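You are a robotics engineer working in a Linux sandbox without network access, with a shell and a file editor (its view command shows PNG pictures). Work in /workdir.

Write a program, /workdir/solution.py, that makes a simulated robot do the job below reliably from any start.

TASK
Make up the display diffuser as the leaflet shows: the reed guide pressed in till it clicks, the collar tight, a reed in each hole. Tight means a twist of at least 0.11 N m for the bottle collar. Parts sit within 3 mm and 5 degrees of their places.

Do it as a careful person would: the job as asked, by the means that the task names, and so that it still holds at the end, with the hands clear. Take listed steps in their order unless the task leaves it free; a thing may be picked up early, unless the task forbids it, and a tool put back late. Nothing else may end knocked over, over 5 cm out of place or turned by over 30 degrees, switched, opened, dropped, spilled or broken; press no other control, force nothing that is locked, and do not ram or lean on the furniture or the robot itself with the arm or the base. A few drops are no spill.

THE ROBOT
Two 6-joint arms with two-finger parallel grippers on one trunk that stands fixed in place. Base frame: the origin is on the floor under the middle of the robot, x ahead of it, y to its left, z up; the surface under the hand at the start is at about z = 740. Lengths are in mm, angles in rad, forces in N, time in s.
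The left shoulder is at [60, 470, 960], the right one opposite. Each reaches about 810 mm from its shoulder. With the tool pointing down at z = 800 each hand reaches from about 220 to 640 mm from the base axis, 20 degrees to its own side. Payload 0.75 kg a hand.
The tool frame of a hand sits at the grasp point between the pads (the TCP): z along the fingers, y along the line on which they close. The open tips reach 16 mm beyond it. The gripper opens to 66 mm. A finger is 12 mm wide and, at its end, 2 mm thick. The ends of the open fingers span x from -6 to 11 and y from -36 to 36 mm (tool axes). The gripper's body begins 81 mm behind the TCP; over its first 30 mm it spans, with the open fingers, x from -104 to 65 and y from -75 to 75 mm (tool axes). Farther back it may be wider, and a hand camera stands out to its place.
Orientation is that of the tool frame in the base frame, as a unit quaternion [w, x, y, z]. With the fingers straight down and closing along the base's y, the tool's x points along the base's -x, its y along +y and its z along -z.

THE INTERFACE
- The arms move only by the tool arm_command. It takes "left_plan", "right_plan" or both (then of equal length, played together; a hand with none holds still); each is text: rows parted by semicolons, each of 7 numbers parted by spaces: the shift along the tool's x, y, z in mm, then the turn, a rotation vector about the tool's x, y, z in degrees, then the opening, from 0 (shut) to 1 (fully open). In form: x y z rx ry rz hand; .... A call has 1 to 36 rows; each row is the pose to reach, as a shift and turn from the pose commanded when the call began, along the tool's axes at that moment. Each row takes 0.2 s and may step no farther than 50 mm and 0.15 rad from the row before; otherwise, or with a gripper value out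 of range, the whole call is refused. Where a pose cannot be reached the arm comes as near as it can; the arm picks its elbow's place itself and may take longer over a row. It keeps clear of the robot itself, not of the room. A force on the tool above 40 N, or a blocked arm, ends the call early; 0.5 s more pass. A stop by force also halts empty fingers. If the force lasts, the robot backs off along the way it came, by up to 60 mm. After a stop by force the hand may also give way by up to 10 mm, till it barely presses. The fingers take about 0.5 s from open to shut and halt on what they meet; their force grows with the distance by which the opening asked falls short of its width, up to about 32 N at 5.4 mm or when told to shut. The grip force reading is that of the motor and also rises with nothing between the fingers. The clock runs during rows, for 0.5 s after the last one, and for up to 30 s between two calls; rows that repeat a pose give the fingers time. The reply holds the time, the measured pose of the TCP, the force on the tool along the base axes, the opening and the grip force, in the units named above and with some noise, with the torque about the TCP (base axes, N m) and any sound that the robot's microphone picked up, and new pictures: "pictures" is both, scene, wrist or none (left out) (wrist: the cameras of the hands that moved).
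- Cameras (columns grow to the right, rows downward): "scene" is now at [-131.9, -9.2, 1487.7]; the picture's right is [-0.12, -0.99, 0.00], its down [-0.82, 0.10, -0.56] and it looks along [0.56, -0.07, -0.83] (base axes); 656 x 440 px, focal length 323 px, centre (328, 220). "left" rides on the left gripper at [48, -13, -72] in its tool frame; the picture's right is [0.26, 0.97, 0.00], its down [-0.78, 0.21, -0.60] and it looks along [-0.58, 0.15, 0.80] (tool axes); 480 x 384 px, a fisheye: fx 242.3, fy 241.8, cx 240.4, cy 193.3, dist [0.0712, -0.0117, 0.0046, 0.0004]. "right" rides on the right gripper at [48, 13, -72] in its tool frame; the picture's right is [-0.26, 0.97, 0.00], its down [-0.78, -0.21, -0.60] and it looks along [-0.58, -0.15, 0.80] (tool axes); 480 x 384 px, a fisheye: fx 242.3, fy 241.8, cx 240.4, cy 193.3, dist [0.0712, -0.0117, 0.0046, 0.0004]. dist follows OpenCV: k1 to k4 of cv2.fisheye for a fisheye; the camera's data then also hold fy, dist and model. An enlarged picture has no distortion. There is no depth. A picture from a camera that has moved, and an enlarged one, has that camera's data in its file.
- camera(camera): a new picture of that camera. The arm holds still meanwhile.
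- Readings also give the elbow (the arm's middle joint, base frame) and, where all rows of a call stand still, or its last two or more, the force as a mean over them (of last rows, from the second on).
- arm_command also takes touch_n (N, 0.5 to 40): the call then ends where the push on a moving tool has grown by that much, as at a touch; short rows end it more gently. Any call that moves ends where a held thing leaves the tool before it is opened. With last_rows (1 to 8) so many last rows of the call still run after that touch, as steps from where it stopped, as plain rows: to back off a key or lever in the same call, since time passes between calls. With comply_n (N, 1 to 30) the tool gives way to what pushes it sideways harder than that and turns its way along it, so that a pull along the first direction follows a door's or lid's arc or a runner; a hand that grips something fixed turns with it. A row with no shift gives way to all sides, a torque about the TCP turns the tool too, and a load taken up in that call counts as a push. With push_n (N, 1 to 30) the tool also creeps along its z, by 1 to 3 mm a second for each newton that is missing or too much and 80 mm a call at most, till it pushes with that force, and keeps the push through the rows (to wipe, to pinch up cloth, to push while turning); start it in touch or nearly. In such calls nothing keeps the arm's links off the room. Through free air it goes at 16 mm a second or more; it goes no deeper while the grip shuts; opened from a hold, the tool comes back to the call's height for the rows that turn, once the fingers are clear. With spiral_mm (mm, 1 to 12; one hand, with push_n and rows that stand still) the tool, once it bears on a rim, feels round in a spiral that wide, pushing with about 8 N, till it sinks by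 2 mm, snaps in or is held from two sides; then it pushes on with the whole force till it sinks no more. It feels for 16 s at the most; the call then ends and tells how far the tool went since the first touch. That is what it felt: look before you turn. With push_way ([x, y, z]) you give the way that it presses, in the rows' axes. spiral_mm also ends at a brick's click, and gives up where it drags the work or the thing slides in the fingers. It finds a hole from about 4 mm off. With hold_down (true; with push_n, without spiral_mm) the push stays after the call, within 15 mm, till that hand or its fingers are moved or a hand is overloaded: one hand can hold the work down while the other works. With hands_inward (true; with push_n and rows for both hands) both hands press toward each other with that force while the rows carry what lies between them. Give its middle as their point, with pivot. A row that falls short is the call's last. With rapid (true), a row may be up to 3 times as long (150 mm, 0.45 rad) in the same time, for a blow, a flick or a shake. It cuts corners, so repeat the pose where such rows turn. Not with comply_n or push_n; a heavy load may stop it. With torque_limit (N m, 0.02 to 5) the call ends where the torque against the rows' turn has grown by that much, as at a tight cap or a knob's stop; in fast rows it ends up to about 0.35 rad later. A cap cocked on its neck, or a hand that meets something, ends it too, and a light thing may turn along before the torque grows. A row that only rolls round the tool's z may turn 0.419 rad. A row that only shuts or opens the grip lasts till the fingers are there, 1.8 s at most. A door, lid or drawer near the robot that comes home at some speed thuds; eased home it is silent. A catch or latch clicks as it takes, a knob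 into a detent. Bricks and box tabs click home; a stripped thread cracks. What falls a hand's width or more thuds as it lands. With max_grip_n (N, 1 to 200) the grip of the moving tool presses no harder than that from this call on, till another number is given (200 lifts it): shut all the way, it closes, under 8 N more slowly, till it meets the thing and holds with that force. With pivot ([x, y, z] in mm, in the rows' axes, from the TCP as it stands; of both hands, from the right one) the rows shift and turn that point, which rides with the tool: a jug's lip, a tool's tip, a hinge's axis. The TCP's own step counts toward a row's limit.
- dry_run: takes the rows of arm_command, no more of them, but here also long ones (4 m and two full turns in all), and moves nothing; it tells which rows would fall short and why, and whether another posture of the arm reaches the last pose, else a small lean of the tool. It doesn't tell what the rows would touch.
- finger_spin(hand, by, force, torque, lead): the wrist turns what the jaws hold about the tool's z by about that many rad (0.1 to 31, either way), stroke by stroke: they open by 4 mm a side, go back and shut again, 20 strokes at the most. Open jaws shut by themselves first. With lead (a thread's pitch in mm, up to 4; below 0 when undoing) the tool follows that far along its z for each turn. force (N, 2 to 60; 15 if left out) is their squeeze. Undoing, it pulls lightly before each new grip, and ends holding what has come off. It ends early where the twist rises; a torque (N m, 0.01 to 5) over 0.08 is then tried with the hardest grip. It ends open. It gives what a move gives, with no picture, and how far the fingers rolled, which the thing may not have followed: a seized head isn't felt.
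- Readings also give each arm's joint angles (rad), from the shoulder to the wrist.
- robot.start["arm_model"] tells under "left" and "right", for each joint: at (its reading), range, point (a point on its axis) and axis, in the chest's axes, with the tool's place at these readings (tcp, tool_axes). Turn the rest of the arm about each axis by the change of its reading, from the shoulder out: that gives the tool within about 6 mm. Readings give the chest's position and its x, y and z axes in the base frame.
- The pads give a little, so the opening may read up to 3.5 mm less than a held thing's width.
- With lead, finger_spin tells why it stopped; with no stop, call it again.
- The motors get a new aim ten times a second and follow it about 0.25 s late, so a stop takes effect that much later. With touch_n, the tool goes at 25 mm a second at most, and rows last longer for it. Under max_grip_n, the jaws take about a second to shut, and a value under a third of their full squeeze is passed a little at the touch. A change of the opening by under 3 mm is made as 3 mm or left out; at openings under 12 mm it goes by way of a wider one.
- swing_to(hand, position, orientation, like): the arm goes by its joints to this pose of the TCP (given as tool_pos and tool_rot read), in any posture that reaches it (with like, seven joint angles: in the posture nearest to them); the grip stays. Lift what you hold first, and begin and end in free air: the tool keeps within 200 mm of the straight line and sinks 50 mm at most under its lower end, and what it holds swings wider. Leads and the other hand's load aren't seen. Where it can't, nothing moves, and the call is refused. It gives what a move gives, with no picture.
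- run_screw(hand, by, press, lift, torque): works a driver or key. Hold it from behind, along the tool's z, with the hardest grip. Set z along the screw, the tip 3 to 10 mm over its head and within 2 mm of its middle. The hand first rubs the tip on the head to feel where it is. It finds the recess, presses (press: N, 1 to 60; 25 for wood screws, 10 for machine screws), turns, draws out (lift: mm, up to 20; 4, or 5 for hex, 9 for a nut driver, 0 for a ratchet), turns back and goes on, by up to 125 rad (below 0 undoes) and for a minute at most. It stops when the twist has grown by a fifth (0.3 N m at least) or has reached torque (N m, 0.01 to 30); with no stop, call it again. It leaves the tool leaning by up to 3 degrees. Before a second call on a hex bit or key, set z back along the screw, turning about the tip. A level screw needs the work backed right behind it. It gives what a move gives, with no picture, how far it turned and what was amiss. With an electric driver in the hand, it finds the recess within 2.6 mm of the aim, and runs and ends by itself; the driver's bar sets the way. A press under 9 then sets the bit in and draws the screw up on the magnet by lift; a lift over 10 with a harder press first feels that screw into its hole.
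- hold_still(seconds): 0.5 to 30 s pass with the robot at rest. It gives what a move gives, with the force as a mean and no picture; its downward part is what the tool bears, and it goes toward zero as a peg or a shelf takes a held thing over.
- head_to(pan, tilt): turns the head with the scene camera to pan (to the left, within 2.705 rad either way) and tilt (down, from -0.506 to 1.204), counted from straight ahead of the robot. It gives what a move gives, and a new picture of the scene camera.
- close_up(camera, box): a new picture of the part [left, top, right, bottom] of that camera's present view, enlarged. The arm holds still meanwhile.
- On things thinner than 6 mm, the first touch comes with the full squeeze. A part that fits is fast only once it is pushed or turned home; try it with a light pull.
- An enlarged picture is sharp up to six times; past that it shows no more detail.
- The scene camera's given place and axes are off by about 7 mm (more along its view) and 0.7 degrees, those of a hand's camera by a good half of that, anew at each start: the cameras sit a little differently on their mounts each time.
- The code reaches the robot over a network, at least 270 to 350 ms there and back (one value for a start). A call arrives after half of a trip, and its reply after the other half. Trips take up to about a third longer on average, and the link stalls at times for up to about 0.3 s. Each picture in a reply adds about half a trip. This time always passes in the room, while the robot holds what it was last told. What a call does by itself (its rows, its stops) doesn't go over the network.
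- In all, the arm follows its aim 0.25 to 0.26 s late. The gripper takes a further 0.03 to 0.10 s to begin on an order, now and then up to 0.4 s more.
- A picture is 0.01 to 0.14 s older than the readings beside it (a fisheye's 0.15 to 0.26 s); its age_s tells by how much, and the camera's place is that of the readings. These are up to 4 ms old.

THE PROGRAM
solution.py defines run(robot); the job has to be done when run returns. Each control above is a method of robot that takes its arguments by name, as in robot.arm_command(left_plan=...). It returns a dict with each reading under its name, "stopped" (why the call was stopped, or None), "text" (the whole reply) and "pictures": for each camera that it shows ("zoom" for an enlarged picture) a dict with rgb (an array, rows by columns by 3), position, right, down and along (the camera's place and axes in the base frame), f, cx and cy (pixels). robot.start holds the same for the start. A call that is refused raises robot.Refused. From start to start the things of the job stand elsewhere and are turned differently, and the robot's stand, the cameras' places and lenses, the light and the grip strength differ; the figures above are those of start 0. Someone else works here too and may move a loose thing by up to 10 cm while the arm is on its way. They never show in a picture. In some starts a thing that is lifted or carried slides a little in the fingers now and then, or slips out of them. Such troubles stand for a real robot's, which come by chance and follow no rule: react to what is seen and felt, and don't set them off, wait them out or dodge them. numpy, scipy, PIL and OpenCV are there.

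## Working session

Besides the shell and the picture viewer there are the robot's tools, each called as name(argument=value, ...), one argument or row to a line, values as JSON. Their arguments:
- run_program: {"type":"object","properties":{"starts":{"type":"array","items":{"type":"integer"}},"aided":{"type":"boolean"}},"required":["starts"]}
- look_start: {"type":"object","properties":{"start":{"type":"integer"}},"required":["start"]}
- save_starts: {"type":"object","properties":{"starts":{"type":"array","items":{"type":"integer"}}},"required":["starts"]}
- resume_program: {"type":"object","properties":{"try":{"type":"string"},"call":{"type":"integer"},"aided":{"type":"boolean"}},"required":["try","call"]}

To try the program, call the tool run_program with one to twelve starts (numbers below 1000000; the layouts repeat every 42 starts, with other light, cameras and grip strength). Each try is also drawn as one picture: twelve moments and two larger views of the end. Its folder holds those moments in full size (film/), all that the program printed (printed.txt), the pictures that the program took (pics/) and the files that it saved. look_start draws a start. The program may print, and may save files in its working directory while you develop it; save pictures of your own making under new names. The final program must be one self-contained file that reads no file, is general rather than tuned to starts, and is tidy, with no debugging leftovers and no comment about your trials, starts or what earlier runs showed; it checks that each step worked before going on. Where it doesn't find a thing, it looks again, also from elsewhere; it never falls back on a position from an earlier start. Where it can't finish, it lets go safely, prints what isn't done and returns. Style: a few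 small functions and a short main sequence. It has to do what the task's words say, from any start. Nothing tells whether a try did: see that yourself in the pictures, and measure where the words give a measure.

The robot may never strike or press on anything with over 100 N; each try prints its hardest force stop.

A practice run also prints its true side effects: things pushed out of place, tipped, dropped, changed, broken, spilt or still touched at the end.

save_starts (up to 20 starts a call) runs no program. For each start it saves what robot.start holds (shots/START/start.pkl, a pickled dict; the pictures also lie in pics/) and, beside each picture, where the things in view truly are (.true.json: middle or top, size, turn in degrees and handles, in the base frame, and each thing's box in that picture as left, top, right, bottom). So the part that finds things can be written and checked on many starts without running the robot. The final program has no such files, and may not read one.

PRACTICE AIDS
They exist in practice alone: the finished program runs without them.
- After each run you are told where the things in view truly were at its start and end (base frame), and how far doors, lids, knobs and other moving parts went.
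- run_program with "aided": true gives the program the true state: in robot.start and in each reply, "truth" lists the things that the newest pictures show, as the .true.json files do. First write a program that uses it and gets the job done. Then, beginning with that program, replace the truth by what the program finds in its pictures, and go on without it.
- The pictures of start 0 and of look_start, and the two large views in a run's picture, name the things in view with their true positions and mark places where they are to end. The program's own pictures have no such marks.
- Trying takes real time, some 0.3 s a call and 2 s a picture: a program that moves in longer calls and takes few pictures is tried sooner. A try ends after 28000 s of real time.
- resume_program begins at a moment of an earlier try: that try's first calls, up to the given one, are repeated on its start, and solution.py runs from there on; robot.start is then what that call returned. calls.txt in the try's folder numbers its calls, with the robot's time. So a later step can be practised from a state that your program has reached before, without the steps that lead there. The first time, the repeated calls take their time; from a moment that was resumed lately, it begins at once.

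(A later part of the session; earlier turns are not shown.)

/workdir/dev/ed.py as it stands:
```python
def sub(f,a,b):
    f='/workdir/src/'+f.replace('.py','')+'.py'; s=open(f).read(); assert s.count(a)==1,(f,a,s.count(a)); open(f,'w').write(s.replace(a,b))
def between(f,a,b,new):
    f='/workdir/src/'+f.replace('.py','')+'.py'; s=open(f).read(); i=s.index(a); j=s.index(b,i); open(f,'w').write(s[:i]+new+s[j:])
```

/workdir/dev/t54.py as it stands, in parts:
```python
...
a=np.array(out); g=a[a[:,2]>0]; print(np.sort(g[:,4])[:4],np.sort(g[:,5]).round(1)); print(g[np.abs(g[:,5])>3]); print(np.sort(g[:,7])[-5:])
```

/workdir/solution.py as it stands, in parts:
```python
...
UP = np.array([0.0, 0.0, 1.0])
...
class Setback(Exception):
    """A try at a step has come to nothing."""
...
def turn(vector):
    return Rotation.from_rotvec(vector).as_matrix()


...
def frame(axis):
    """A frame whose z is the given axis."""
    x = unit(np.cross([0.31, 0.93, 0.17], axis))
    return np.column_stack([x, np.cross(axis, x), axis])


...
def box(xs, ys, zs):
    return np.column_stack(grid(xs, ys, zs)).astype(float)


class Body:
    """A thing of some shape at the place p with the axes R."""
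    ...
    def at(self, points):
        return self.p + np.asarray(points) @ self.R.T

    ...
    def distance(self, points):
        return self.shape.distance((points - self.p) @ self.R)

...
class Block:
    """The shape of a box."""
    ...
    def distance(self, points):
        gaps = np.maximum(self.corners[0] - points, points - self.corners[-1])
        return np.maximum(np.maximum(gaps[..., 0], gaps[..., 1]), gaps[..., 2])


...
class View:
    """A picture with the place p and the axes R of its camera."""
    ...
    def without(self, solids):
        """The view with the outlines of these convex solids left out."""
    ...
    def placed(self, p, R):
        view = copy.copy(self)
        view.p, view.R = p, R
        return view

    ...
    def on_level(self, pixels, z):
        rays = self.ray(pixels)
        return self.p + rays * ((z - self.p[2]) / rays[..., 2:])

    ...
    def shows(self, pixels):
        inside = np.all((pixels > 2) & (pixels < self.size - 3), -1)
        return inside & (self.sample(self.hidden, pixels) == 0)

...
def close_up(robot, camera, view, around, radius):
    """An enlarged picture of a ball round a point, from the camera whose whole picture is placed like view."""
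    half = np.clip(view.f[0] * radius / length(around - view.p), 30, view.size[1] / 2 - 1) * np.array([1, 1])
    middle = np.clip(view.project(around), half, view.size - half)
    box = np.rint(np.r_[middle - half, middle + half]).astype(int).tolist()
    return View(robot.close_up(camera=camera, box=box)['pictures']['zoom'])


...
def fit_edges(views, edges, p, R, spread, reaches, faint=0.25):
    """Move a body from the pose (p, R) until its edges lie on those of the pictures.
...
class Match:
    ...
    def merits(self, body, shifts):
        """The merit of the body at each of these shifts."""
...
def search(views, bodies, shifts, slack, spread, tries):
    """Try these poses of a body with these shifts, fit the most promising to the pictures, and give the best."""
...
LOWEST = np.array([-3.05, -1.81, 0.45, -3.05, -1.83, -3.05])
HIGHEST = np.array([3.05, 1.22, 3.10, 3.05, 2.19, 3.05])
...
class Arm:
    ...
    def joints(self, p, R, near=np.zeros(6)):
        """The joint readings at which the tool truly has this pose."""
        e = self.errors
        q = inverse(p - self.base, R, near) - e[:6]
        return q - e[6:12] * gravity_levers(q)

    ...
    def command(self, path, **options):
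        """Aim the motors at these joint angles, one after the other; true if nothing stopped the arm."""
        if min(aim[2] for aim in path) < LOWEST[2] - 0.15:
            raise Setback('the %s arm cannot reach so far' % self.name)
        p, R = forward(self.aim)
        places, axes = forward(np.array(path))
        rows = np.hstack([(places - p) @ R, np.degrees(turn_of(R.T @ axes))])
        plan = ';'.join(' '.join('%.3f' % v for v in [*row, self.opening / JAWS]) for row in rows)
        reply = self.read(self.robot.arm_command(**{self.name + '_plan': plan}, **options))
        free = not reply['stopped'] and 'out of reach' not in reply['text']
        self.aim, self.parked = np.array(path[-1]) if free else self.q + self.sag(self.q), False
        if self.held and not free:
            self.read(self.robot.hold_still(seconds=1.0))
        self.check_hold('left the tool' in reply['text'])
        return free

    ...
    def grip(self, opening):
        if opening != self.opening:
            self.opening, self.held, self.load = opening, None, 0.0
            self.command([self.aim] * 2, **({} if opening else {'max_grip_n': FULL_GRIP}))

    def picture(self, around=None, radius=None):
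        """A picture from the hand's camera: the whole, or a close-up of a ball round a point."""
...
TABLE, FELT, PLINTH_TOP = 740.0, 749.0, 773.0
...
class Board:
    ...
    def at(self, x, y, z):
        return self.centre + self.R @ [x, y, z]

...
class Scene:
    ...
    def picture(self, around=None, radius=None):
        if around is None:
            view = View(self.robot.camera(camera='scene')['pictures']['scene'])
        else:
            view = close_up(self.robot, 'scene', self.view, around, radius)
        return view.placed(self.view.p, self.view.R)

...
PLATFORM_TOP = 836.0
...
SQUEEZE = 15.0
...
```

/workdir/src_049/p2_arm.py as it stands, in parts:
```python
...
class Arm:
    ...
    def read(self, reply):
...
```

```bash
cd /workdir; awk '$1>=255 && $1<=426' runs/051_start55/trace.txt | grep -vE "travel|grip\(|anchored|misplacement|feel\(" | cut -c1-190 | awk '!/fit search_again/ || (++k%3==0)' | head -70; echo; grep -E "twists|best_stroke \[|= height_on" runs/051_start65/trace.txt | cut -c1-170
```

```text
 255  573.0    fit make_out 1 reed guide@[288.5  59.1 748.2] tilt 0.2 m4.5 s0.99 n67 d [ 0.4  0.3 -0.6] TRUE [290.0, 58.0, 747.0] tilt 0 yaw -13.0 0.3s
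 255  573.0    fit make_out 1 reed guide@[288.5  59.1 748.1] tilt 0.2 m4.4 s1.00 n66 d [ 0. -0. -0.] TRUE [290.0, 58.0, 747.0] tilt 0 yaw -13.0 0.2s
 255  573.0    fit make_out 1 collar@[288.3  59.1 751.8] tilt 18.1 m0.8 s0.20 n200 d [ 1.4 -0.8 -4.7] TRUE [395.0, 141.0, 761.0] tilt 0 yaw 130.0 0.2s
 255  573.0    fit make_out 1 reed guide@[288.5  59.1 748.2] tilt 0.2 m4.4 s1.00 n66 d [-0.2  0.2  0.7] TRUE [290.0, 58.0, 747.0] tilt 0 yaw -13.0 0.2s
 255  573.0    fit make_out 1 collar@[284.2  63.6 758.6] tilt 1.8 m0.3 s0.13 n192 d [-3.9  4.8  6.6] TRUE [395.0, 141.0, 761.0] tilt 0 yaw 130.0 0.2s
 255  573.0   = inspect reed guide@[288.5  59.1 748.2] tilt 0.2 m4.4 s1.00 n66
 255  573.0  = locate reed guide@[288.5  59.1 748.2] tilt 0.2 m4.4 s1.00 n66
 255  573.0  take(pick(right cost 0.9 lean 5 grip 4.3), reed guide@[288.5  59.1 748.2] tilt 0.2 m4.4 s1.00 n66)
 266  608.3   fit take 1 reed guide@[288.5  57.9 749. ] tilt 0.3 m4.5 s0.97 n66 d [ 0.  -1.3  0.8] TRUE [290.0, 58.0, 747.0] tilt 0 yaw -13.0 0.2s
 266  608.3   clasp(right, reed guide@[288.5  57.9 749. ] tilt 0.3 m4.5 s0.97 n66, reed guide@[ 3.4 14.  15.3] tilt 175.0, z[ 0.06  0.07 -1.  ])
 271  617.9    poise right tries 3 miss [ 0.11 -0.3  -1.3 ] F [-2.6 -5.9  1.7] q [ 1.17  0.96  1.01 -0.02  1.07  0.28]
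 276  623.1     went [ 0.61  0.33 -5.72] F [-2.2 -5.1  2. ] w 45.0
 281  629.3   fit search_again 1 reed guide@[287.1  53.5 783.6] tilt 0.3 m2.4 s0.83 n46 d [ 0.  0. -0.] TRUE [289.0, 53.0, 782.0] tilt 1 yaw -14.0 0.2s
 281  629.3  = check_grip True
 281  629.3 = fetch right
 281  629.3 lower_into(right, bottle@[437.9 -79.6 799. ] tilt 0.0, 43.00, 6, 2)
 287  640.5  fit search_again 2 reed guide@[441.5 -80.9 861. ] tilt 40.8 m4.2 s0.83 n63 d [ 0.1  0.1 -0.2] TRUE [440.0, -81.0, 862.0] tilt 1 yaw -43.0 0.5s
 293  655.7  poise right tries 6 miss [0.41 0.7  0.38] F [-0.1 -0.1  1.6] q [ 0.82  0.69  1.19 -0.04  1.15  0.45]
 296  657.6  fit search_again 2 reed guide@[441.1 -78.9 851.9] tilt 40.4 m3.1 s0.77 n44 d [ 0.1 -0.2 -0.2] TRUE [440.0, -79.0, 852.0] tilt 1 yaw -43.0 0.4s
 302  666.6   went [ 0.8   0.12 -4.02] F [-1.7 -2.2  6.4] w 28.3
 309  681.5  poise right tries 7 miss [-0.14 -0.48  0.11] F [-0.7 -1.3  0.3] q [ 0.82  0.65  1.26 -0.03  1.07  0.45]
 312  683.3  fit search_again 2 reed guide@[439.1 -79.2 851.3] tilt 39.8 m3.8 s0.69 n59 d [-0.1 -0.1 -0. ] TRUE [438.0, -79.0, 852.0] tilt 4 yaw -43.0 0.4s
 318  692.3   went [ 1.85  1.96 -4.3 ] F [-0.5  1.   4.6] w 28.3
 322  700.9  poise right tries 4 miss [ 0.41 -0.27  0.72] F [-0.2  0.1  1.9] q [ 0.81  0.66  1.23 -0.04  1.1   0.45]
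 325  702.8  fit search_again 2 reed guide@[439.6 -80.6 853.2] tilt 40.9 m3.1 s0.78 n54 d [-0.3 -0.2  0.4] TRUE [439.0, -80.0, 853.0] tilt 3 yaw -44.0 0.5s
 331  711.7   went [ 0.71 -0.04 -4.53] F [ 0.9 -0.1  7.8] w 28.2
 338  726.5  poise right tries 7 miss [-0.55 -0.6  -0.04] F [0.1 0.9 1.1] q [ 0.83  0.7   1.17 -0.08  1.17  0.48]
 341  728.3  fit search_again 2 reed guide@[443.  -76.7 850. ] tilt 50.9 m2.2 s0.51 n67 d [-0.2 -0.   0.4] TRUE [441.0, -80.0, 852.0] tilt 2 yaw -45.0 0.4s
 344  737.4  poise right tries 3 miss [ 0.58  0.12 -0.37] F [0.7 0.9 0.9] q [ 0.83  0.68  1.2  -0.09  1.13  0.48]
 347  739.2  fit search_again 2 reed guide@[435.9 -78.8 844.9] tilt 17.3 m2.0 s0.51 n85 d [ 1.3 -0.1 -0.6] TRUE [441.0, -78.0, 852.0] tilt 2 yaw -44.0 0.4s
 352  746.9   went [-0.09 -0.59 -4.72] F [-0.4 -0.9  6.1] w 28.1
 356  755.5  poise right tries 4 miss [-0.42 -0.41  1.58] F [-0.1  0.   2.3] q [ 0.83  0.66  1.24 -0.07  1.09  0.48]
 359  757.3  fit search_again 2 reed guide@[433.3 -79.9 850.6] tilt 13.4 m2.4 s0.63 n90 d [ 0.   0.1 -0.1] TRUE [439.0, -78.0, 854.0] tilt 5 yaw -47.0 0.4s
 363  768.3  poise right tries 4 miss [-0.41 -0.11  1.64] F [0.1 0.5 2.2] q [ 0.82  0.67  1.21 -0.03  1.12  0.45]
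 369  774.5   went [ 1.58  1.32 -6.39] F [0.3 0.9 6.9] w 27.8
 377  791.4  poise right tries 8 miss [-0.07 -0.19  0.17] F [1.  1.2 2. ] q [ 0.81  0.67  1.22 -0.03  1.12  0.45]
 380  793.2  fit search_again 2 reed guide@[440.8 -81.2 852. ] tilt 38.5 m3.0 s0.69 n64 d [-0.3  0.6  0.3] TRUE [440.0, -80.0, 852.0] tilt 4 yaw -48.0 0.5s
 383  802.2  poise right tries 3 miss [0.02 0.06 0.4 ] F [-1.6 -0.6  1.2] q [ 0.81  0.67  1.21 -0.03  1.13  0.44]
 391  810.5   went [ 0.68  0.31 -7.72] F [-1.4  0.   6.3] w 27.7
 391  810.5 let_go(right)
 394  814.8 press_home(right, bottle@[438.  -78.5 799. ] tilt 0.0)
 397  820.4  height_on(right, reed guide, bottle@[438.  -78.5 799. ] tilt 0.0, 44.50)
 400  822.2   fit search_again 2 reed guide@[437.4 -79.1 844.3] tilt 0.4 m8.5 s0.90 n152 d [ 0.  0. -0.] TRUE [439.0, -79.0, 843.0] tilt 0 yaw -49.0 0.4s
 400  822.2  = height_on 45.25
 405  834.6  poise right tries 4 miss [ 0.13 -0.85 -0.98] F [-1.  -1.8  1.4] q [0.8  0.71 1.13 0.01 1.19 0.03]
 412  841.9   went [ 1.79  2.09 -4.15] F [1.8 0.9 7.9] w 0.0
 413  842.9  bear [444.35 -73.17 867.97] F [ 1.9  1.6 11.2] 
 414  844.0  bear [443.82 -73.59 868.14] F [ 3.6  4.2 11.7] 
 415  845.0  bear [442.86 -74.25 868.07] F [-0.3  0.8 11.5] 
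 416  846.1  bear [441.97 -74.52 868.16] F [ 1.9  1.4 15. ] 
 417  847.1  bear [441.66 -75.04 868.17] F [ 0.6  0.8 15.2] 
 418  848.2  bear [441.26 -75.34 868.16] F [ 0.4 -0.7 15.9] 
 419  849.2  bear [441.46 -75.03 868.06] F [ 4.5  3.6 17.7] 
 420  850.3  !! arm_command  heard: snap
 420  850.3  bear [441.16 -75.36 867.18] F [ 2.3  1.6 17.5]  snap
 423  854.7 height_on(right, reed guide, bottle@[437.1 -78.8 799. ] tilt 0.0, 43.50)
 426  856.6  fit search_again 2 reed guide@[435.  -79.9 843. ] tilt 0.8 m8.0 s0.86 n152 d [ 0.  0. -0.] TRUE [438.0, -80.0, 842.0] tilt 0 yaw -49.0 0.4s
 426  856.6 = height_on 44.03
 426  856.6 KEPT screw_collar
 426  856.6 STEP screw_collar
 426  856.6 locate(collar)
 426  856.6 = locate collar@[395.2 141.7 762.2] tilt 0.5 m6.0 s0.78 n192
 426  856.6 fetch(collar, [433.5 -93.7 846.5], 0.45)
 426  856.6  locate(collar)
 426  856.6  = locate collar@[395.2 141.7 762.2] tilt 0.5 m6.0 s0.78 n192
 426  856.6  take(pick(left cost 0.3 lean 0 grip 2.0), collar@[395.2 141.7 762.2] tilt 0.5 m6.0 s0.78 n192)

 252  544.6 = height_on 42.00
 302  630.9  = height_on 44.65
 324  659.4 = height_on 43.45
 455  909.3 twists [0.07, 0.09, 0.11] drag 0.09 F [-3.5 -2.6 -1.5]
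 455  909.3  = best_stroke [2.60, collar@[-7.6  0.  13. ] tilt 168.5, z[-0.1   0.17 -0.98]]
 461  920.8  = height_on 48.25
 484  962.7  twists [0.09, 0.1, 0.11, 0.11, 0.12, 0.15, 0.1] drag 0.09 F [-0.1  0.4 -2.3]
 484  962.7  = best_stroke [2.60, collar@[-7.6  0.  13. ] tilt 168.5, z[-0.1   0.17 -0.98]]
 490  973.6  = height_on 47.17
 511 1011.3  twists [0.08, 0.07, 0.07, 0.09, 0.12, 0.08, 0.08] drag 0.08 F [ 0.7  0.1 -3.5]
 511 1011.3  = best_stroke [2.20, collar@[-7.8  0.  13. ] tilt 174.3, z[-0.03  0.09 -1.  ]]
 517 1021.7  = height_on 46.02
 538 1056.8  twists [0.11, 0.11, 0.09, 0.08, 0.09, 0.11] drag 0.08 F [-0.1  0.1 -3.6]
 538 1056.8  = best_stroke [2.20, collar@[-7.8  0.  13. ] tilt 174.3, z[-0.03  0.09 -1.  ]]
 544 1066.4  = height_on 45.11
 566 1102.6  twists [0.1, 0.09, 0.09, 0.09, 0.11, 0.08] drag 0.08 F [-0.1 -0.6 -2.9]
 566 1102.6  = best_stroke [2.20, collar@[-7.8  0.  13. ] tilt 174.3, z[-0.03  0.09 -1.  ]]
 572 1112.0  = height_on 44.09
 594 1151.0  twists [0.09, 0.08, 0.06, 0.09, 0.11, 0.1] drag 0.08 F [-1.5 -2.6 -1. ]
 594 1151.0  = best_stroke [2.20, collar@[-7.8  0.  13. ] tilt 174.3, z[-0.03  0.09 -1.  ]]
 600 1160.3  = height_on 43.28
 620 1193.5  twists [0.07, 0.1, 0.12, 0.08, 0.07, 0.09] drag 0.08 F [ 0.1  0.5 -2.9]
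 620 1193.5  = best_stroke [2.20, collar@[-7.8  0.  13. ] tilt 174.3, z[-0.03  0.09 -1.  ]]
 626 1202.8  = height_on 42.16
 652 1247.1  twists [0.13, 0.08, 0.1, 0.18, 0.3, 0.22] drag 0.08 F [ 0.  -0.5 -3.2]
 652 1247.1  = best_stroke [2.20, collar@[-7.8  0.  13. ] tilt 174.3, z[-0.03  0.09 -1.  ]]
 658 1256.6  = height_on 41.46
 679 1292.0  twists [0.28, 0.27, 0.29] drag 0.08 F [-0.3 -0.1 -3.2]
 679 1292.0  = best_stroke [2.20, collar@[-7.8  0.  13. ] tilt 174.3, z[-0.03  0.09 -1.  ]]
 682 1294.0  = height_on 40.85
```

```bash
cd /workdir; awk '$1>=281 && $1<=391' runs/051_start55/trace.txt | grep -vE "travel|grip\(|anchored|feel\(" | grep -vE "misplacement 1 plinth" | sed 's/fit search_again 2 reed guide/G/; s/fit misplacement 1//; s/yaw.*//' | cut -c1-150; cd runs/051_start55;  python3 - <<'EOF'
import cv2,glob,numpy as np
fs=[sorted(glob.glob('f%04d_*.jpg'%n))[k] for n in (296,341) for k in (-2,-1)]
ims=[cv2.imread(f) for f in fs]
cv2.imwrite('/tmp/a.png',np.vstack([np.hstack(ims[:2]),np.hstack(ims[2:])]))
EOF
```

```text
 281  629.3   fit search_again 1 reed guide@[287.1  53.5 783.6] tilt 0.3 m2.4 s0.83 n46 d [ 0.8  1.1 -0.3] TRUE [289.0, 53.0, 782.0] tilt 1 
 281  629.3   fit search_again 1 reed guide@[287.1  53.4 783.6] tilt 0.5 m2.5 s0.85 n46 d [ 0.8  1.1 -0.3] TRUE [289.0, 53.0, 782.0] tilt 1 
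 281  629.3   fit search_again 1 reed guide@[287.1  53.5 783.6] tilt 0.3 m2.4 s0.83 n46 d [ 0.  0. -0.] TRUE [289.0, 53.0, 782.0] tilt 1 
 281  629.3  = check_grip True
 281  629.3 = fetch right
 281  629.3 lower_into(right, bottle@[437.9 -79.6 799. ] tilt 0.0, 43.00, 6, 2)
 287  640.5    bottle@[436.4 -79.1 799. ] tilt 0.0 m4.6 s0.74 n185 d [-1.6  0.5 -0. ] TRUE [438.0, -79.0, 798.0] tilt 0 
 287  640.5    bottle@[436.3 -79.4 799. ] tilt 0.0 m3.0 s0.73 n153 d [-0.1 -0.3 -0. ] TRUE [438.0, -79.0, 798.0] tilt 0 
 287  640.5  G@[441.3 -81.1 861.1] tilt 41.7 m3.5 s0.81 n64 d [ 3.3 -0.3 -1.5] TRUE [440.0, -81.0, 862.0] tilt 1 
 287  640.5  G@[437.1 -80.8 864.1] tilt 1.8 m3.6 s0.78 n80 d [-1.   0.   1.5] TRUE [440.0, -81.0, 862.0] tilt 1 
 287  640.5  G@[441.5 -80.9 861. ] tilt 40.8 m4.2 s0.83 n63 d [ 0.1  0.1 -0.2] TRUE [440.0, -81.0, 862.0] tilt 1 
 293  655.7  poise right tries 6 miss [0.41 0.7  0.38] F [-0.1 -0.1  1.6] q [ 0.82  0.69  1.19 -0.04  1.15  0.45]
 296  657.6    bottle@[436.3 -79.2 799. ] tilt 0.0 m3.6 s0.71 n168 d [-0. -0. -0.] TRUE [438.0, -79.0, 798.0] tilt 0 
 296  657.6    bottle@[436.2 -79.3 799. ] tilt 0.0 m2.8 s0.73 n143 d [-0.1 -0.2 -0. ] TRUE [438.0, -79.0, 798.0] tilt 0 
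 296  657.6  G@[441.1 -78.6 852.1] tilt 41.3 m2.8 s0.73 n41 d [ 4.   0.3 -2.3] TRUE [440.0, -79.0, 852.0] tilt 1 
 296  657.6  G@[436.7 -79.2 854.6] tilt 2.5 m3.6 s0.68 n76 d [-0.3 -0.2  0.2] TRUE [440.0, -79.0, 852.0] tilt 1 
 296  657.6  G@[441.1 -78.9 851.9] tilt 40.4 m3.1 s0.77 n44 d [ 0.1 -0.2 -0.2] TRUE [440.0, -79.0, 852.0] tilt 1 
 302  666.6   went [ 0.8   0.12 -4.02] F [-1.7 -2.2  6.4] w 28.3
 309  681.5  poise right tries 7 miss [-0.14 -0.48  0.11] F [-0.7 -1.3  0.3] q [ 0.82  0.65  1.26 -0.03  1.07  0.45]
 312  683.3    bottle@[436.6 -79.  799. ] tilt 0.0 m3.6 s0.74 n165 d [0.2 0.2 0. ] TRUE [439.0, -79.0, 798.0] tilt 0 
 312  683.3    bottle@[436.6 -79.1 799. ] tilt 0.0 m2.6 s0.76 n136 d [-0.  -0.1 -0. ] TRUE [439.0, -79.0, 798.0] tilt 0 
 312  683.3  G@[439.2 -79.1 851.4] tilt 41.4 m3.4 s0.76 n54 d [ 4.5 -0.1 -2.9] TRUE [438.0, -79.0, 852.0] tilt 4 
 312  683.3  G@[435.  -78.9 853.9] tilt 1.0 m3.4 s0.81 n77 d [ 0.4  0.2 -0.3] TRUE [438.0, -79.0, 852.0] tilt 4 
 312  683.3  G@[439.1 -79.2 851.3] tilt 39.8 m3.8 s0.69 n59 d [-0.1 -0.1 -0. ] TRUE [438.0, -79.0, 852.0] tilt 4 
 318  692.3   went [ 1.85  1.96 -4.3 ] F [-0.5  1.   4.6] w 28.3
 322  700.9  poise right tries 4 miss [ 0.41 -0.27  0.72] F [-0.2  0.1  1.9] q [ 0.81  0.66  1.23 -0.04  1.1   0.45]
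 325  702.8    bottle@[436.7 -78.8 799. ] tilt 0.0 m3.9 s0.71 n172 d [ 0.1  0.2 -0. ] TRUE [439.0, -79.0, 798.0] tilt 0 
 325  702.8    bottle@[436.9 -78.9 799. ] tilt 0.0 m2.9 s0.75 n135 d [ 0.1 -0.1 -0. ] TRUE [439.0, -79.0, 798.0] tilt 0 
 325  702.8  G@[439.9 -80.4 852.8] tilt 40.3 m2.9 s0.76 n45 d [ 4.  -0.  -2.1] TRUE [439.0, -80.0, 853.0] tilt 3 
 325  702.8  G@[435.7 -80.  855.1] tilt 3.2 m3.1 s0.58 n77 d [-0.3  0.4  0.2] TRUE [439.0, -80.0, 853.0] tilt 3 
 325  702.8  G@[439.6 -80.6 853.2] tilt 40.9 m3.1 s0.78 n54 d [-0.3 -0.2  0.4] TRUE [439.0, -80.0, 853.0] tilt 3 
 331  711.7   went [ 0.71 -0.04 -4.53] F [ 0.9 -0.1  7.8] w 28.2
 338  726.5  poise right tries 7 miss [-0.55 -0.6  -0.04] F [0.1 0.9 1.1] q [ 0.83  0.7   1.17 -0.08  1.17  0.48]
 341  728.3    bottle@[437.9 -78.5 799. ] tilt 0.0 m3.9 s0.72 n169 d [0.2 0.3 0. ] TRUE [439.0, -79.0, 798.0] tilt 0 
 341  728.3    bottle@[438.2 -78.4 799. ] tilt 0.0 m3.1 s0.76 n136 d [ 0.3  0.2 -0. ] TRUE [439.0, -79.0, 798.0] tilt 0 
 341  728.3  G@[443.3 -76.7 849.6] tilt 50.1 m2.2 s0.49 n67 d [ 4.8  2.5 -4.5] TRUE [441.0, -80.0, 852.0] tilt 2 
 341  728.3  G@[439.3 -79.8 853.3] tilt 2.0 m3.3 s0.64 n73 d [ 0.8 -0.6 -0.8] TRUE [441.0, -80.0, 852.0] tilt 2 
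 341  728.3  G@[443.  -76.7 850. ] tilt 50.9 m2.2 s0.51 n67 d [-0.2 -0.   0.4] TRUE [441.0, -80.0, 852.0] tilt 2 
 344  737.4  poise right tries 3 miss [ 0.58  0.12 -0.37] F [0.7 0.9 0.9] q [ 0.83  0.68  1.2  -0.09  1.13  0.48]
 347  739.2    bottle@[437.9 -78.5 799. ] tilt 0.0 m3.8 s0.75 n163 d [-0.  0.  0.] TRUE [439.0, -79.0, 798.0] tilt 0 
 347  739.2    bottle@[438.3 -78.2 799. ] tilt 0.0 m3.4 s0.76 n144 d [ 0.4  0.3 -0. ] TRUE [439.0, -79.0, 798.0] tilt 0 
 347  739.2  G@[434.6 -78.6 845.6] tilt 13.7 m1.7 s0.49 n87 d [-4.6 -0.2 -8.1] TRUE [441.0, -78.0, 852.0] tilt 2 
 347  739.2  G@[438.8 -78.5 854.1] tilt 1.4 m3.3 s0.65 n75 d [-0.4 -0.1  0.5] TRUE [441.0, -78.0, 852.0] tilt 2 
 347  739.2  G@[435.9 -78.8 844.9] tilt 17.3 m2.0 s0.51 n85 d [ 1.3 -0.1 -0.6] TRUE [441.0, -78.0, 852.0] tilt 2 
 352  746.9   went [-0.09 -0.59 -4.72] F [-0.4 -0.9  6.1] w 28.1
 356  755.5  poise right tries 4 miss [-0.42 -0.41  1.58] F [-0.1  0.   2.3] q [ 0.83  0.66  1.24 -0.07  1.09  0.48]
 359  757.3    bottle@[438.2 -78.6 799. ] tilt 0.0 m3.7 s0.77 n162 d [ 0.2 -0.1  0. ] TRUE [439.0, -79.0, 798.0] tilt 0 
 359  757.3    bottle@[438.6 -78.5 799. ] tilt 0.0 m2.7 s0.75 n138 d [ 0.4  0.1 -0. ] TRUE [439.0, -79.0, 798.0] tilt 0 
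 359  757.3  G@[433.2 -80.  850.7] tilt 14.1 m2.4 s0.63 n90 d [-3.1 -1.5 -4.9] TRUE [439.0, -78.0, 854.0] tilt 5 
 359  757.3  G@[435.9 -78.1 856.2] tilt 2.2 m3.0 s0.65 n71 d [-0.4  0.4  0.6] TRUE [439.0, -78.0, 854.0] tilt 5 
 359  757.3  G@[433.3 -79.9 850.6] tilt 13.4 m2.4 s0.63 n90 d [ 0.   0.1 -0.1] TRUE [439.0, -78.0, 854.0] tilt 5 
 363  768.3  poise right tries 4 miss [-0.41 -0.11  1.64] F [0.1 0.5 2.2] q [ 0.82  0.67  1.21 -0.03  1.12  0.45]
 369  774.5   went [ 1.58  1.32 -6.39] F [0.3 0.9 6.9] w 27.8
 377  791.4  poise right tries 8 miss [-0.07 -0.19  0.17] F [1.  1.2 2. ] q [ 0.81  0.67  1.22 -0.03  1.12  0.45]
 380  793.2    bottle@[438.  -78.5 799. ] tilt 0.0 m4.2 s0.73 n169 d [-0.2  0.1 -0. ] TRUE [439.0, -79.0, 798.0] tilt 0 
 380  793.2    bottle@[438.1 -78.4 799. ] tilt 0.0 m2.6 s0.75 n134 d [ 0.1  0.1 -0. ] TRUE [439.0, -79.0, 798.0] tilt 0 
 380  793.2  G@[441.1 -81.8 851.7] tilt 40.4 m2.9 s0.66 n64 d [ 3.8 -1.9 -2.6] TRUE [440.0, -80.0, 852.0] tilt 4 
 380  793.2  G@[437.3 -80.  854.2] tilt 0.5 m3.1 s0.61 n74 d [ 0.1 -0.1 -0. ] TRUE [440.0, -80.0, 852.0] tilt 4 
 380  793.2  G@[440.8 -81.2 852. ] tilt 38.5 m3.0 s0.69 n64 d [-0.3  0.6  0.3] TRUE [440.0, -80.0, 852.0] tilt 4 
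 383  802.2  poise right tries 3 miss [0.02 0.06 0.4 ] F [-1.6 -0.6  1.2] q [ 0.81  0.67  1.21 -0.03  1.13  0.44]
 391  810.5   went [ 0.68  0.31 -7.72] F [-1.4  0.   6.3] w 27.7
 391  810.5 let_go(right)
```

View /tmp/a.png

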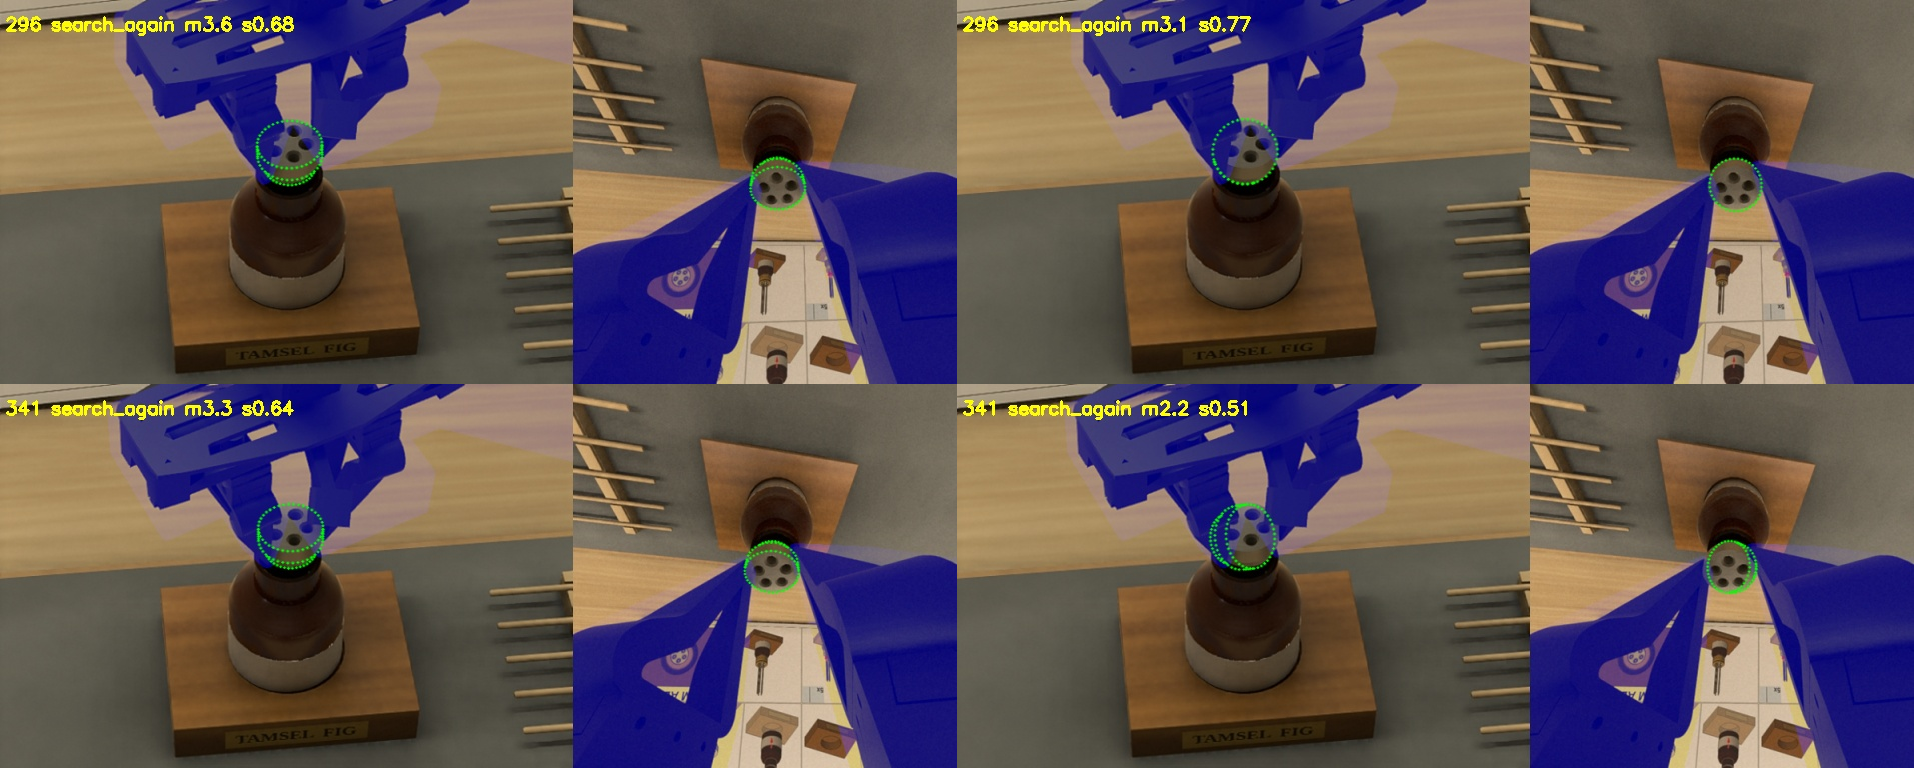

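```bash
cd /workdir; rm -rf src_051; cp -r src src_051; cat src/p3_board.py; cat src/p*.py > /tmp/final.py; python3 - <<'EOF'
import ast,re
s=open('/tmp/final.py').read(); t=ast.parse(s)
names=[n.name for n in ast.walk(t) if isinstance(n,(ast.FunctionDef,ast.ClassDef))]
for n in t.body:
    if isinstance(n,ast.Assign): names+=[x.id for tg in n.targets for x in ast.walk(tg) if isinstance(x,ast.Name)]
print('unused',[n for n in names if len(re.findall(r'\b%s\b'%n,s))<2])
print('attrs once',[a for a in set(re.findall(r'self\.(\w+)',s)) if len(re.findall(r'\.%s\b'%a,s))<2])
print('longest lines',sorted(len(l) for l in s.split('\n'))[-8:],'lines',s.count('\n'))
print('longest fns',sorted([(n.end_lineno-n.lineno+1,n.name) for n in ast.walk(t) if isinstance(n,ast.FunctionDef)])[-8:])
print([l for l in s.split('\n') if '#' in l or 'print(' in l or 'open(' in l or 'truth' in l])
EOF
python3 -m pyflakes /tmp/final.py 2>&1 | head
```

```text
# ---------------------------------------------------------------- the board

TABLE, FELT, PLINTH_TOP = 740.0, 749.0, 773.0
FELT_HALF, PLINTH_HALF, PLINTH_AT = np.array([90.2, 305.5]), np.array([45.0, 60.0]), np.array([10.0, 20.0])
RECESS_RADIUS, RECESS_FLOOR = 28.9, 756.0


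class Board:
    """The parts board with the plinth on it: the yardstick for every camera and arm."""

    def __init__(self, centre, yaw):
        self.centre, self.R = np.r_[centre, 0], turn(yaw * UP)
        self.seat = self.at(*PLINTH_AT, RECESS_FLOOR)

    def at(self, x, y, z):
        return self.centre + self.R @ [x, y, z]

    def corners(self, middle, half, z):
        return [self.at(*(middle + half * signs), z) for signs in ((-1, -1), (1, -1), (1, 1), (-1, 1))]

    def outline(self, eye):
        """The edges between felt and wood, each with the wood on its left."""
        felt, top = self.corners(0, FELT_HALF, FELT), self.corners(PLINTH_AT, PLINTH_HALF, PLINTH_TOP)
        pieces = [line(felt[i], felt[i - 1], (80, 24)[i % 2]) for i in range(4)]
        for a, b in zip(np.roll(top, 1, 0), top):
            drop = (PLINTH_TOP - FELT) * UP * (np.cross(b - a, UP) @ (eye - a) > 0)
            pieces.append(line(a - drop, b - drop, 24))
        return joined(pieces)

    def rough_axes(self, view, span):
        """The camera's axes, turned by up to span, that put wood and felt on their sides of the outline."""
        points, tangents = self.outline(view.p)
        warm = np.pad(np.where(view.hidden, np.nan, view.warmth()), 1, constant_values=np.nan)
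        sweep = np.arange(-span, span, 2.5 / view.f[0])
        turns = np.stack(np.meshgrid(sweep, sweep, np.arange(-span, span + 0.01, span / 2)), -1).reshape(-1, 3) @ view.R.T
        on, beside = (view.project((p - view.p) @ turn(turns) + view.p) for p in (points, points + np.cross(UP, tangents)))
        wood, felt = (np.clip(np.rint(on + k * unit(beside - on)).astype(int) + 1, 0, view.size + 1) for k in (3, -3))
        step = warm[wood[..., 1], wood[..., 0]] - warm[felt[..., 1], felt[..., 0]]
        return turn(turns[np.nansum(np.clip(step, -0.15, 0.15), 1).argmax()]) @ view.R

    def place_camera(self, views, reaches):
        """The pose at which the camera of these views sees the board as they do."""
        eye = views[0].p
        points, tangents = joined([self.outline(eye), circle(self.at(*PLINTH_AT, PLINTH_TOP), RECESS_RADIUS, 48)])
        fit = Fit(eye, np.eye(3), 0, 0, 0, None)
        for shown, rounds in (([view.in_warmth() for view in views], reaches), (views, (2, 2))):
            fit = fit_edges(shown, lambda _: (points - eye, tangents), fit.p, fit.R, [10] * 3 + [0.05] * 3, rounds)
        return fit._replace(p=eye + (eye - fit.p) @ fit.R, R=fit.R.T @ views[0].R)


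def find_board(view):
    """Match the board's pattern of felt and wood to a map of the table top."""
    cell = 4.0
    x, y = np.meshgrid(np.arange(50, 850, cell), np.arange(-750, 750, cell), indexing='ij')
    pixels = view.project(np.stack([x, y, 0 * x + FELT], -1))
    warm, seen = view.sample(view.warmth(), pixels), view.shows(pixels)
    warm = np.clip(warm - np.percentile(warm[seen], 60) + 0.08, -0.08, 0.08) * seen
    near = np.stack(np.meshgrid(np.arange(-50, 51), np.arange(-90, 91), indexing='ij'), -1) * cell
    best = []
    for yaw in np.radians(np.arange(-20, 21, 2)):
        local = near @ turn(yaw * UP)[:2, :2]
        past = np.max(np.abs(local) - FELT_HALF, -1)
        pattern = np.sign(past) * (np.abs(past) < 16) + 0.3 * np.all(np.abs(local - PLINTH_AT) < PLINTH_HALF, -1)
        match = cv2.filter2D(warm.astype(np.float32), -1, pattern, borderType=cv2.BORDER_CONSTANT)
        best.append((match.max(), x.flat[match.argmax()], y.flat[match.argmax()], yaw))
    _, *centre, yaw = max(best)
    return Board(centre, yaw)


class Scene:
    """The camera on the head, placed by the board."""

    def __init__(self, robot):
        self.robot = robot
        self.view = View(robot.camera(camera='scene')['pictures']['scene']).without_robot()
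        self.board = find_board(self.view)
        self.view.R = self.board.rough_axes(self.view, 0.02)
        views = [self.picture(self.board.at(0, y, FELT), 120) for y in (-220, 0, 220)]
        fit = self.board.place_camera(views, (12, 8, 5, 4, 3))
        if fit.support < 0.6:
            raise Failed('the parts board is not to be seen')
        self.view = self.view.placed(fit.p, fit.R)

    def picture(self, around=None, radius=None):
        if around is None:
            view = View(self.robot.camera(camera='scene')['pictures']['scene'])
        else:
            view = close_up(self.robot, 'scene', self.view, around, radius)
        return view.placed(self.view.p, self.view.R)
unused []
attrs once ['spots', 'learn', 'SAG', 'straight', 'ray', 'laid', 'refine', 'holds']
longest lines [126, 127, 127, 128, 128, 128, 131, 133] lines 1899
longest fns [(20, 'stand_reed'), (20, 'twist'), (21, 'calibrate'), (21, 'press_home'), (22, 'rate'), (23, 'reeds_in'), (28, 'fit_edges'), (31, 'lower_into')]
['# ---------------------------------------------------------------- geometry', '# ---------------------------------------------------------------- pictures', '# ---------------------------------------------------------------- arms', '# ---------------------------------------------------------------- the board', '# ---------------------------------------------------------------- the parts', '# ---------------------------------------------------------------- the bench', '# ---------------------------------------------------------------- planning', '# ---------------------------------------------------------------- moving and looking', '# ---------------------------------------------------------------- taking and putting', '# ----------------------------------------------------------------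 the job', "            print('Setback:', setback)", "            print('Setback:', setback)", "        print('Stopped: %s. Not done: %s.' % (reason, ', '.join(name for _, name in steps) or 'parking the arms'))"]
python3.13: No module named pyflakes
```

```bash
cd /workdir; grep -h REFUSED runs/0{38,39,47,49,51}_*/trace.txt | awk '{print $3,$4}' | sort | uniq -c; grep -n "scene.picture()" src/*.py; awk 'length>124 {print FILENAME": "FNR": "$0}' src/p*.py
```

```text
src/p1_view.py: 183:         fit = fit_edges(views, body.shape.edges, body.p + shifts[merits[k].argmax()], body.R, spread, np.geomspace(reach, 2, 5))
src/p1_view.py: 204:     """Find a body close to where it is thought to be, unless it is plainly seen to have tipped, or sunk by up to so much."""
src/p2_arm.py: 47:     bracket = np.vstack([box(x, (-27, 27), z) for x, z in ((-40, -135), (-40, -110), (-104, -90), (-117, -113), (-70, -139))])
src/p2_arm.py: 93:         self.force, self.torque = np.array(reply[self.name + '_contact_force']), np.array(reply[self.name + '_wrist_torque'])
src/p5_bench.py: 14:     return Body(Block((-600, 0), (-900, 900), (-200, 0)), [x[0, 4 + rise + slope[rise:rise + 12].argmax()], 0, PLATFORM_TOP])
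src/p5_bench.py: 42:         self.rails = [Body(Block((-54, 54), (-5, 5), (0, 12)), self.board.at(0, y, FELT), self.board.R) for y in (-135, -245)]
src/p5_bench.py: 92:             shown = view.without(known).shows(pixels) & (self.platform.distance(view.on_level(pixels, PLATFORM_TOP - 1)) > 2)
src/p5_bench.py: 148:             bright, shown = (cv2.warpAffine(image, to_map[::-1], (span, span), flags=cv2.INTER_LINEAR + cv2.WARP_INVERSE_MAP)
src/p6_plan.py: 37:         cost[fit] += np.where(room > -5, np.exp(-np.abs(room) / 6) + 3 * np.maximum(-room, 0) + SQUEEZE * (room < -1.5), np.inf)
src/p6_plan.py: 82:     """A part in the tool's frame. The guide is taken higher by as much as a leaning fingertip dips, to keep its plug free."""
src/p6_plan.py: 217:             stops.insert(-1, np.clip(arm.joints(p + [-inward, 0, rise], R, q), LOWEST + 0.1, HIGHEST - 0.05) if rise + inward else q)
src/p7_hands.py: 196:     seen = search([view], turned, np.outer(np.arange(-9, 10), np.cross(reed.axis, UP)), 0.8, [1, 1, 0.3, 0.002, 0.002, 0.02], 3)
src/p7_hands.py: 259:     """Take a part and give the arm, if that hold will do to fit it at this point; else put it down handier and give None."""
src/p7_hands.py: 273:     """Get a part into a hand that can fit it with its middle at this point; on the way it is put down and turned as needed."""
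src/p8_job.py: 220:     swings = [turn(a * across + b * np.cross(across, UP)) for a, b, _ in box(np.arange(-0.2, 0.21, 0.02), (-0.02, 0, 0.02), 0)]
src/p8_job.py: 230:     """Lower the held reed through a hole, along its inner side and clear of the guide's skirt, and let it go from a light grip."""
```

```bash
cd /workdir/dev; cat > e4.py <<'EOF'
from ed import sub
sub('p1_view','''        fit = fit_edges(views, body.shape.edges, body.p + shifts[merits[k].argmax()], body.R, spread, np.geomspace(reach, 2, 5))
''','''        start = body.p + shifts[merits[k].argmax()]
        fit = fit_edges(views, body.shape.edges, start, body.R, spread, np.geomspace(reach, 2, 5))
''')
sub('p1_view','"""Find a body close to where it is thought to be, unless it is plainly seen to have tipped, or sunk by up to so much."""',
 '"""Find a body close to its known place, unless it is plainly seen to have tipped, or sunk by up to so much."""')
sub('p2_arm','''    bracket = np.vstack([box(x, (-27, 27), z) for x, z in ((-40, -135), (-40, -110), (-104, -90), (-117, -113), (-70, -139))])
''','''    outline = [(-40, -135), (-40, -110), (-104, -90), (-117, -113), (-70, -139)]
    bracket = np.vstack([box(x, (-27, 27), z) for x, z in outline])
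''')
sub('p2_arm','''        self.force, self.torque = np.array(reply[self.name + '_contact_force']), np.array(reply[self.name + '_wrist_torque'])
''','''        self.force, self.torque = (np.array(reply[self.name + key]) for key in ('_contact_force', '_wrist_torque'))
''')
sub('p2_arm','''        reply = self.read(self.robot.arm_command(**{self.name + '_plan': plan}, **options))
''','''        try:
            reply = self.read(self.robot.arm_command(**{self.name + '_plan': plan}, **options))
        except self.robot.Refused as refusal:
            raise Setback('a move of the %s arm was refused' % self.name) from refusal
''')
sub('p3_board','''    def picture(self, around=None, radius=None):
        if around is None:
            view = View(self.robot.camera(camera='scene')['pictures']['scene'])
        else:
            view = close_up(self.robot, 'scene', self.view, around, radius)
        return view.placed(self.view.p, self.view.R)
''','''    def picture(self, around, radius):
        return close_up(self.robot, 'scene', self.view, around, radius).placed(self.view.p, self.view.R)
''')
sub('p5_bench','''    return Body(Block((-600, 0), (-900, 900), (-200, 0)), [x[0, 4 + rise + slope[rise:rise + 12].argmax()], 0, PLATFORM_TOP])
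''','''    edge = x[0, 4 + rise + slope[rise:rise + 12].argmax()]
    return Body(Block((-600, 0), (-900, 900), (-200, 0)), [edge, 0, PLATFORM_TOP])
''')
sub('p5_bench','''        self.rails = [Body(Block((-54, 54), (-5, 5), (0, 12)), self.board.at(0, y, FELT), self.board.R) for y in (-135, -245)]
''','''        rail = Block((-54, 54), (-5, 5), (0, 12))
        self.rails = [Body(rail, self.board.at(0, y, FELT), self.board.R) for y in (-135, -245)]
''')
sub('p5_bench','''            shown = view.without(known).shows(pixels) & (self.platform.distance(view.on_level(pixels, PLATFORM_TOP - 1)) > 2)
''','''            past_platform = self.platform.distance(view.on_level(pixels, PLATFORM_TOP - 1)) > 2
            shown = view.without(known).shows(pixels) & past_platform
''')
sub('p5_bench','''            bright, shown = (cv2.warpAffine(image, to_map[::-1], (span, span), flags=cv2.INTER_LINEAR + cv2.WARP_INVERSE_MAP)
''','''            flags = cv2.INTER_LINEAR + cv2.WARP_INVERSE_MAP
            bright, shown = (cv2.warpAffine(image, to_map[::-1], (span, span), flags=flags)
''')
sub('p6_plan','''        cost[fit] += np.where(room > -5, np.exp(-np.abs(room) / 6) + 3 * np.maximum(-room, 0) + SQUEEZE * (room < -1.5), np.inf)
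''','''        cramp = np.exp(-np.abs(room) / 6) + 3 * np.maximum(-room, 0) + SQUEEZE * (room < -1.5)
        cost[fit] += np.where(room > -5, cramp, np.inf)
''')
sub('p6_plan','''"""A part in the tool's frame. The guide is taken higher by as much as a leaning fingertip dips, to keep its plug free."""''',
 '''"""A part in the tool's frame. To keep the guide's plug free, it is taken higher as a leaning fingertip dips."""''')
sub('p6_plan','''            stops.insert(-1, np.clip(arm.joints(p + [-inward, 0, rise], R, q), LOWEST + 0.1, HIGHEST - 0.05) if rise + inward else q)
''','''            lifted = np.clip(arm.joints(p + [-inward, 0, rise], R, q), LOWEST + 0.1, HIGHEST - 0.05)
            stops.insert(-1, lifted if rise + inward else q)
''')
sub('p7_hands','''    seen = search([view], turned, np.outer(np.arange(-9, 10), np.cross(reed.axis, UP)), 0.8, [1, 1, 0.3, 0.002, 0.002, 0.02], 3)
''','''    shifts = np.outer(np.arange(-9, 10), np.cross(reed.axis, UP))
    seen = search([view], turned, shifts, 0.8, [1, 1, 0.3, 0.002, 0.002, 0.02], 3)
''')
sub('p7_hands','"""Take a part and give the arm, if that hold will do to fit it at this point; else put it down handier and give None."""',
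 '"""Take a part, and give the arm if that hold will do to fit it at this point; else put it down handier."""')
sub('p7_hands','"""Get a part into a hand that can fit it with its middle at this point; on the way it is put down and turned as needed."""',
 '"""Get a part into a hand that can fit it with its middle at this point, putting it down on the way as needed."""')
sub('p8_job','''    swings = [turn(a * across + b * np.cross(across, UP)) for a, b, _ in box(np.arange(-0.2, 0.21, 0.02), (-0.02, 0, 0.02), 0)]
''','''    swings = [turn(a * across + b * np.cross(across, UP)) for a in np.arange(-0.2, 0.21, 0.02) for b in (-0.02, 0, 0.02)]
''')
sub('p8_job','''"""Lower the held reed through a hole, along its inner side and clear of the guide's skirt, and let it go from a light grip."""''',
 '''"""Lower the held reed along the inner side of a hole, and let it go from a light grip above the other reeds."""''')
EOF
python3 e4.py; cd ..; cat src/p*.py > solution.py; python3 -m py_compile solution.py; awk 'length>124' solution.py | wc -l; grep -c "" solution.py; diff <(cat src_051/p*.py) solution.py | grep -c '^[<>]'; cp solution.py final_a.py
```

```text
0
1907
54
```

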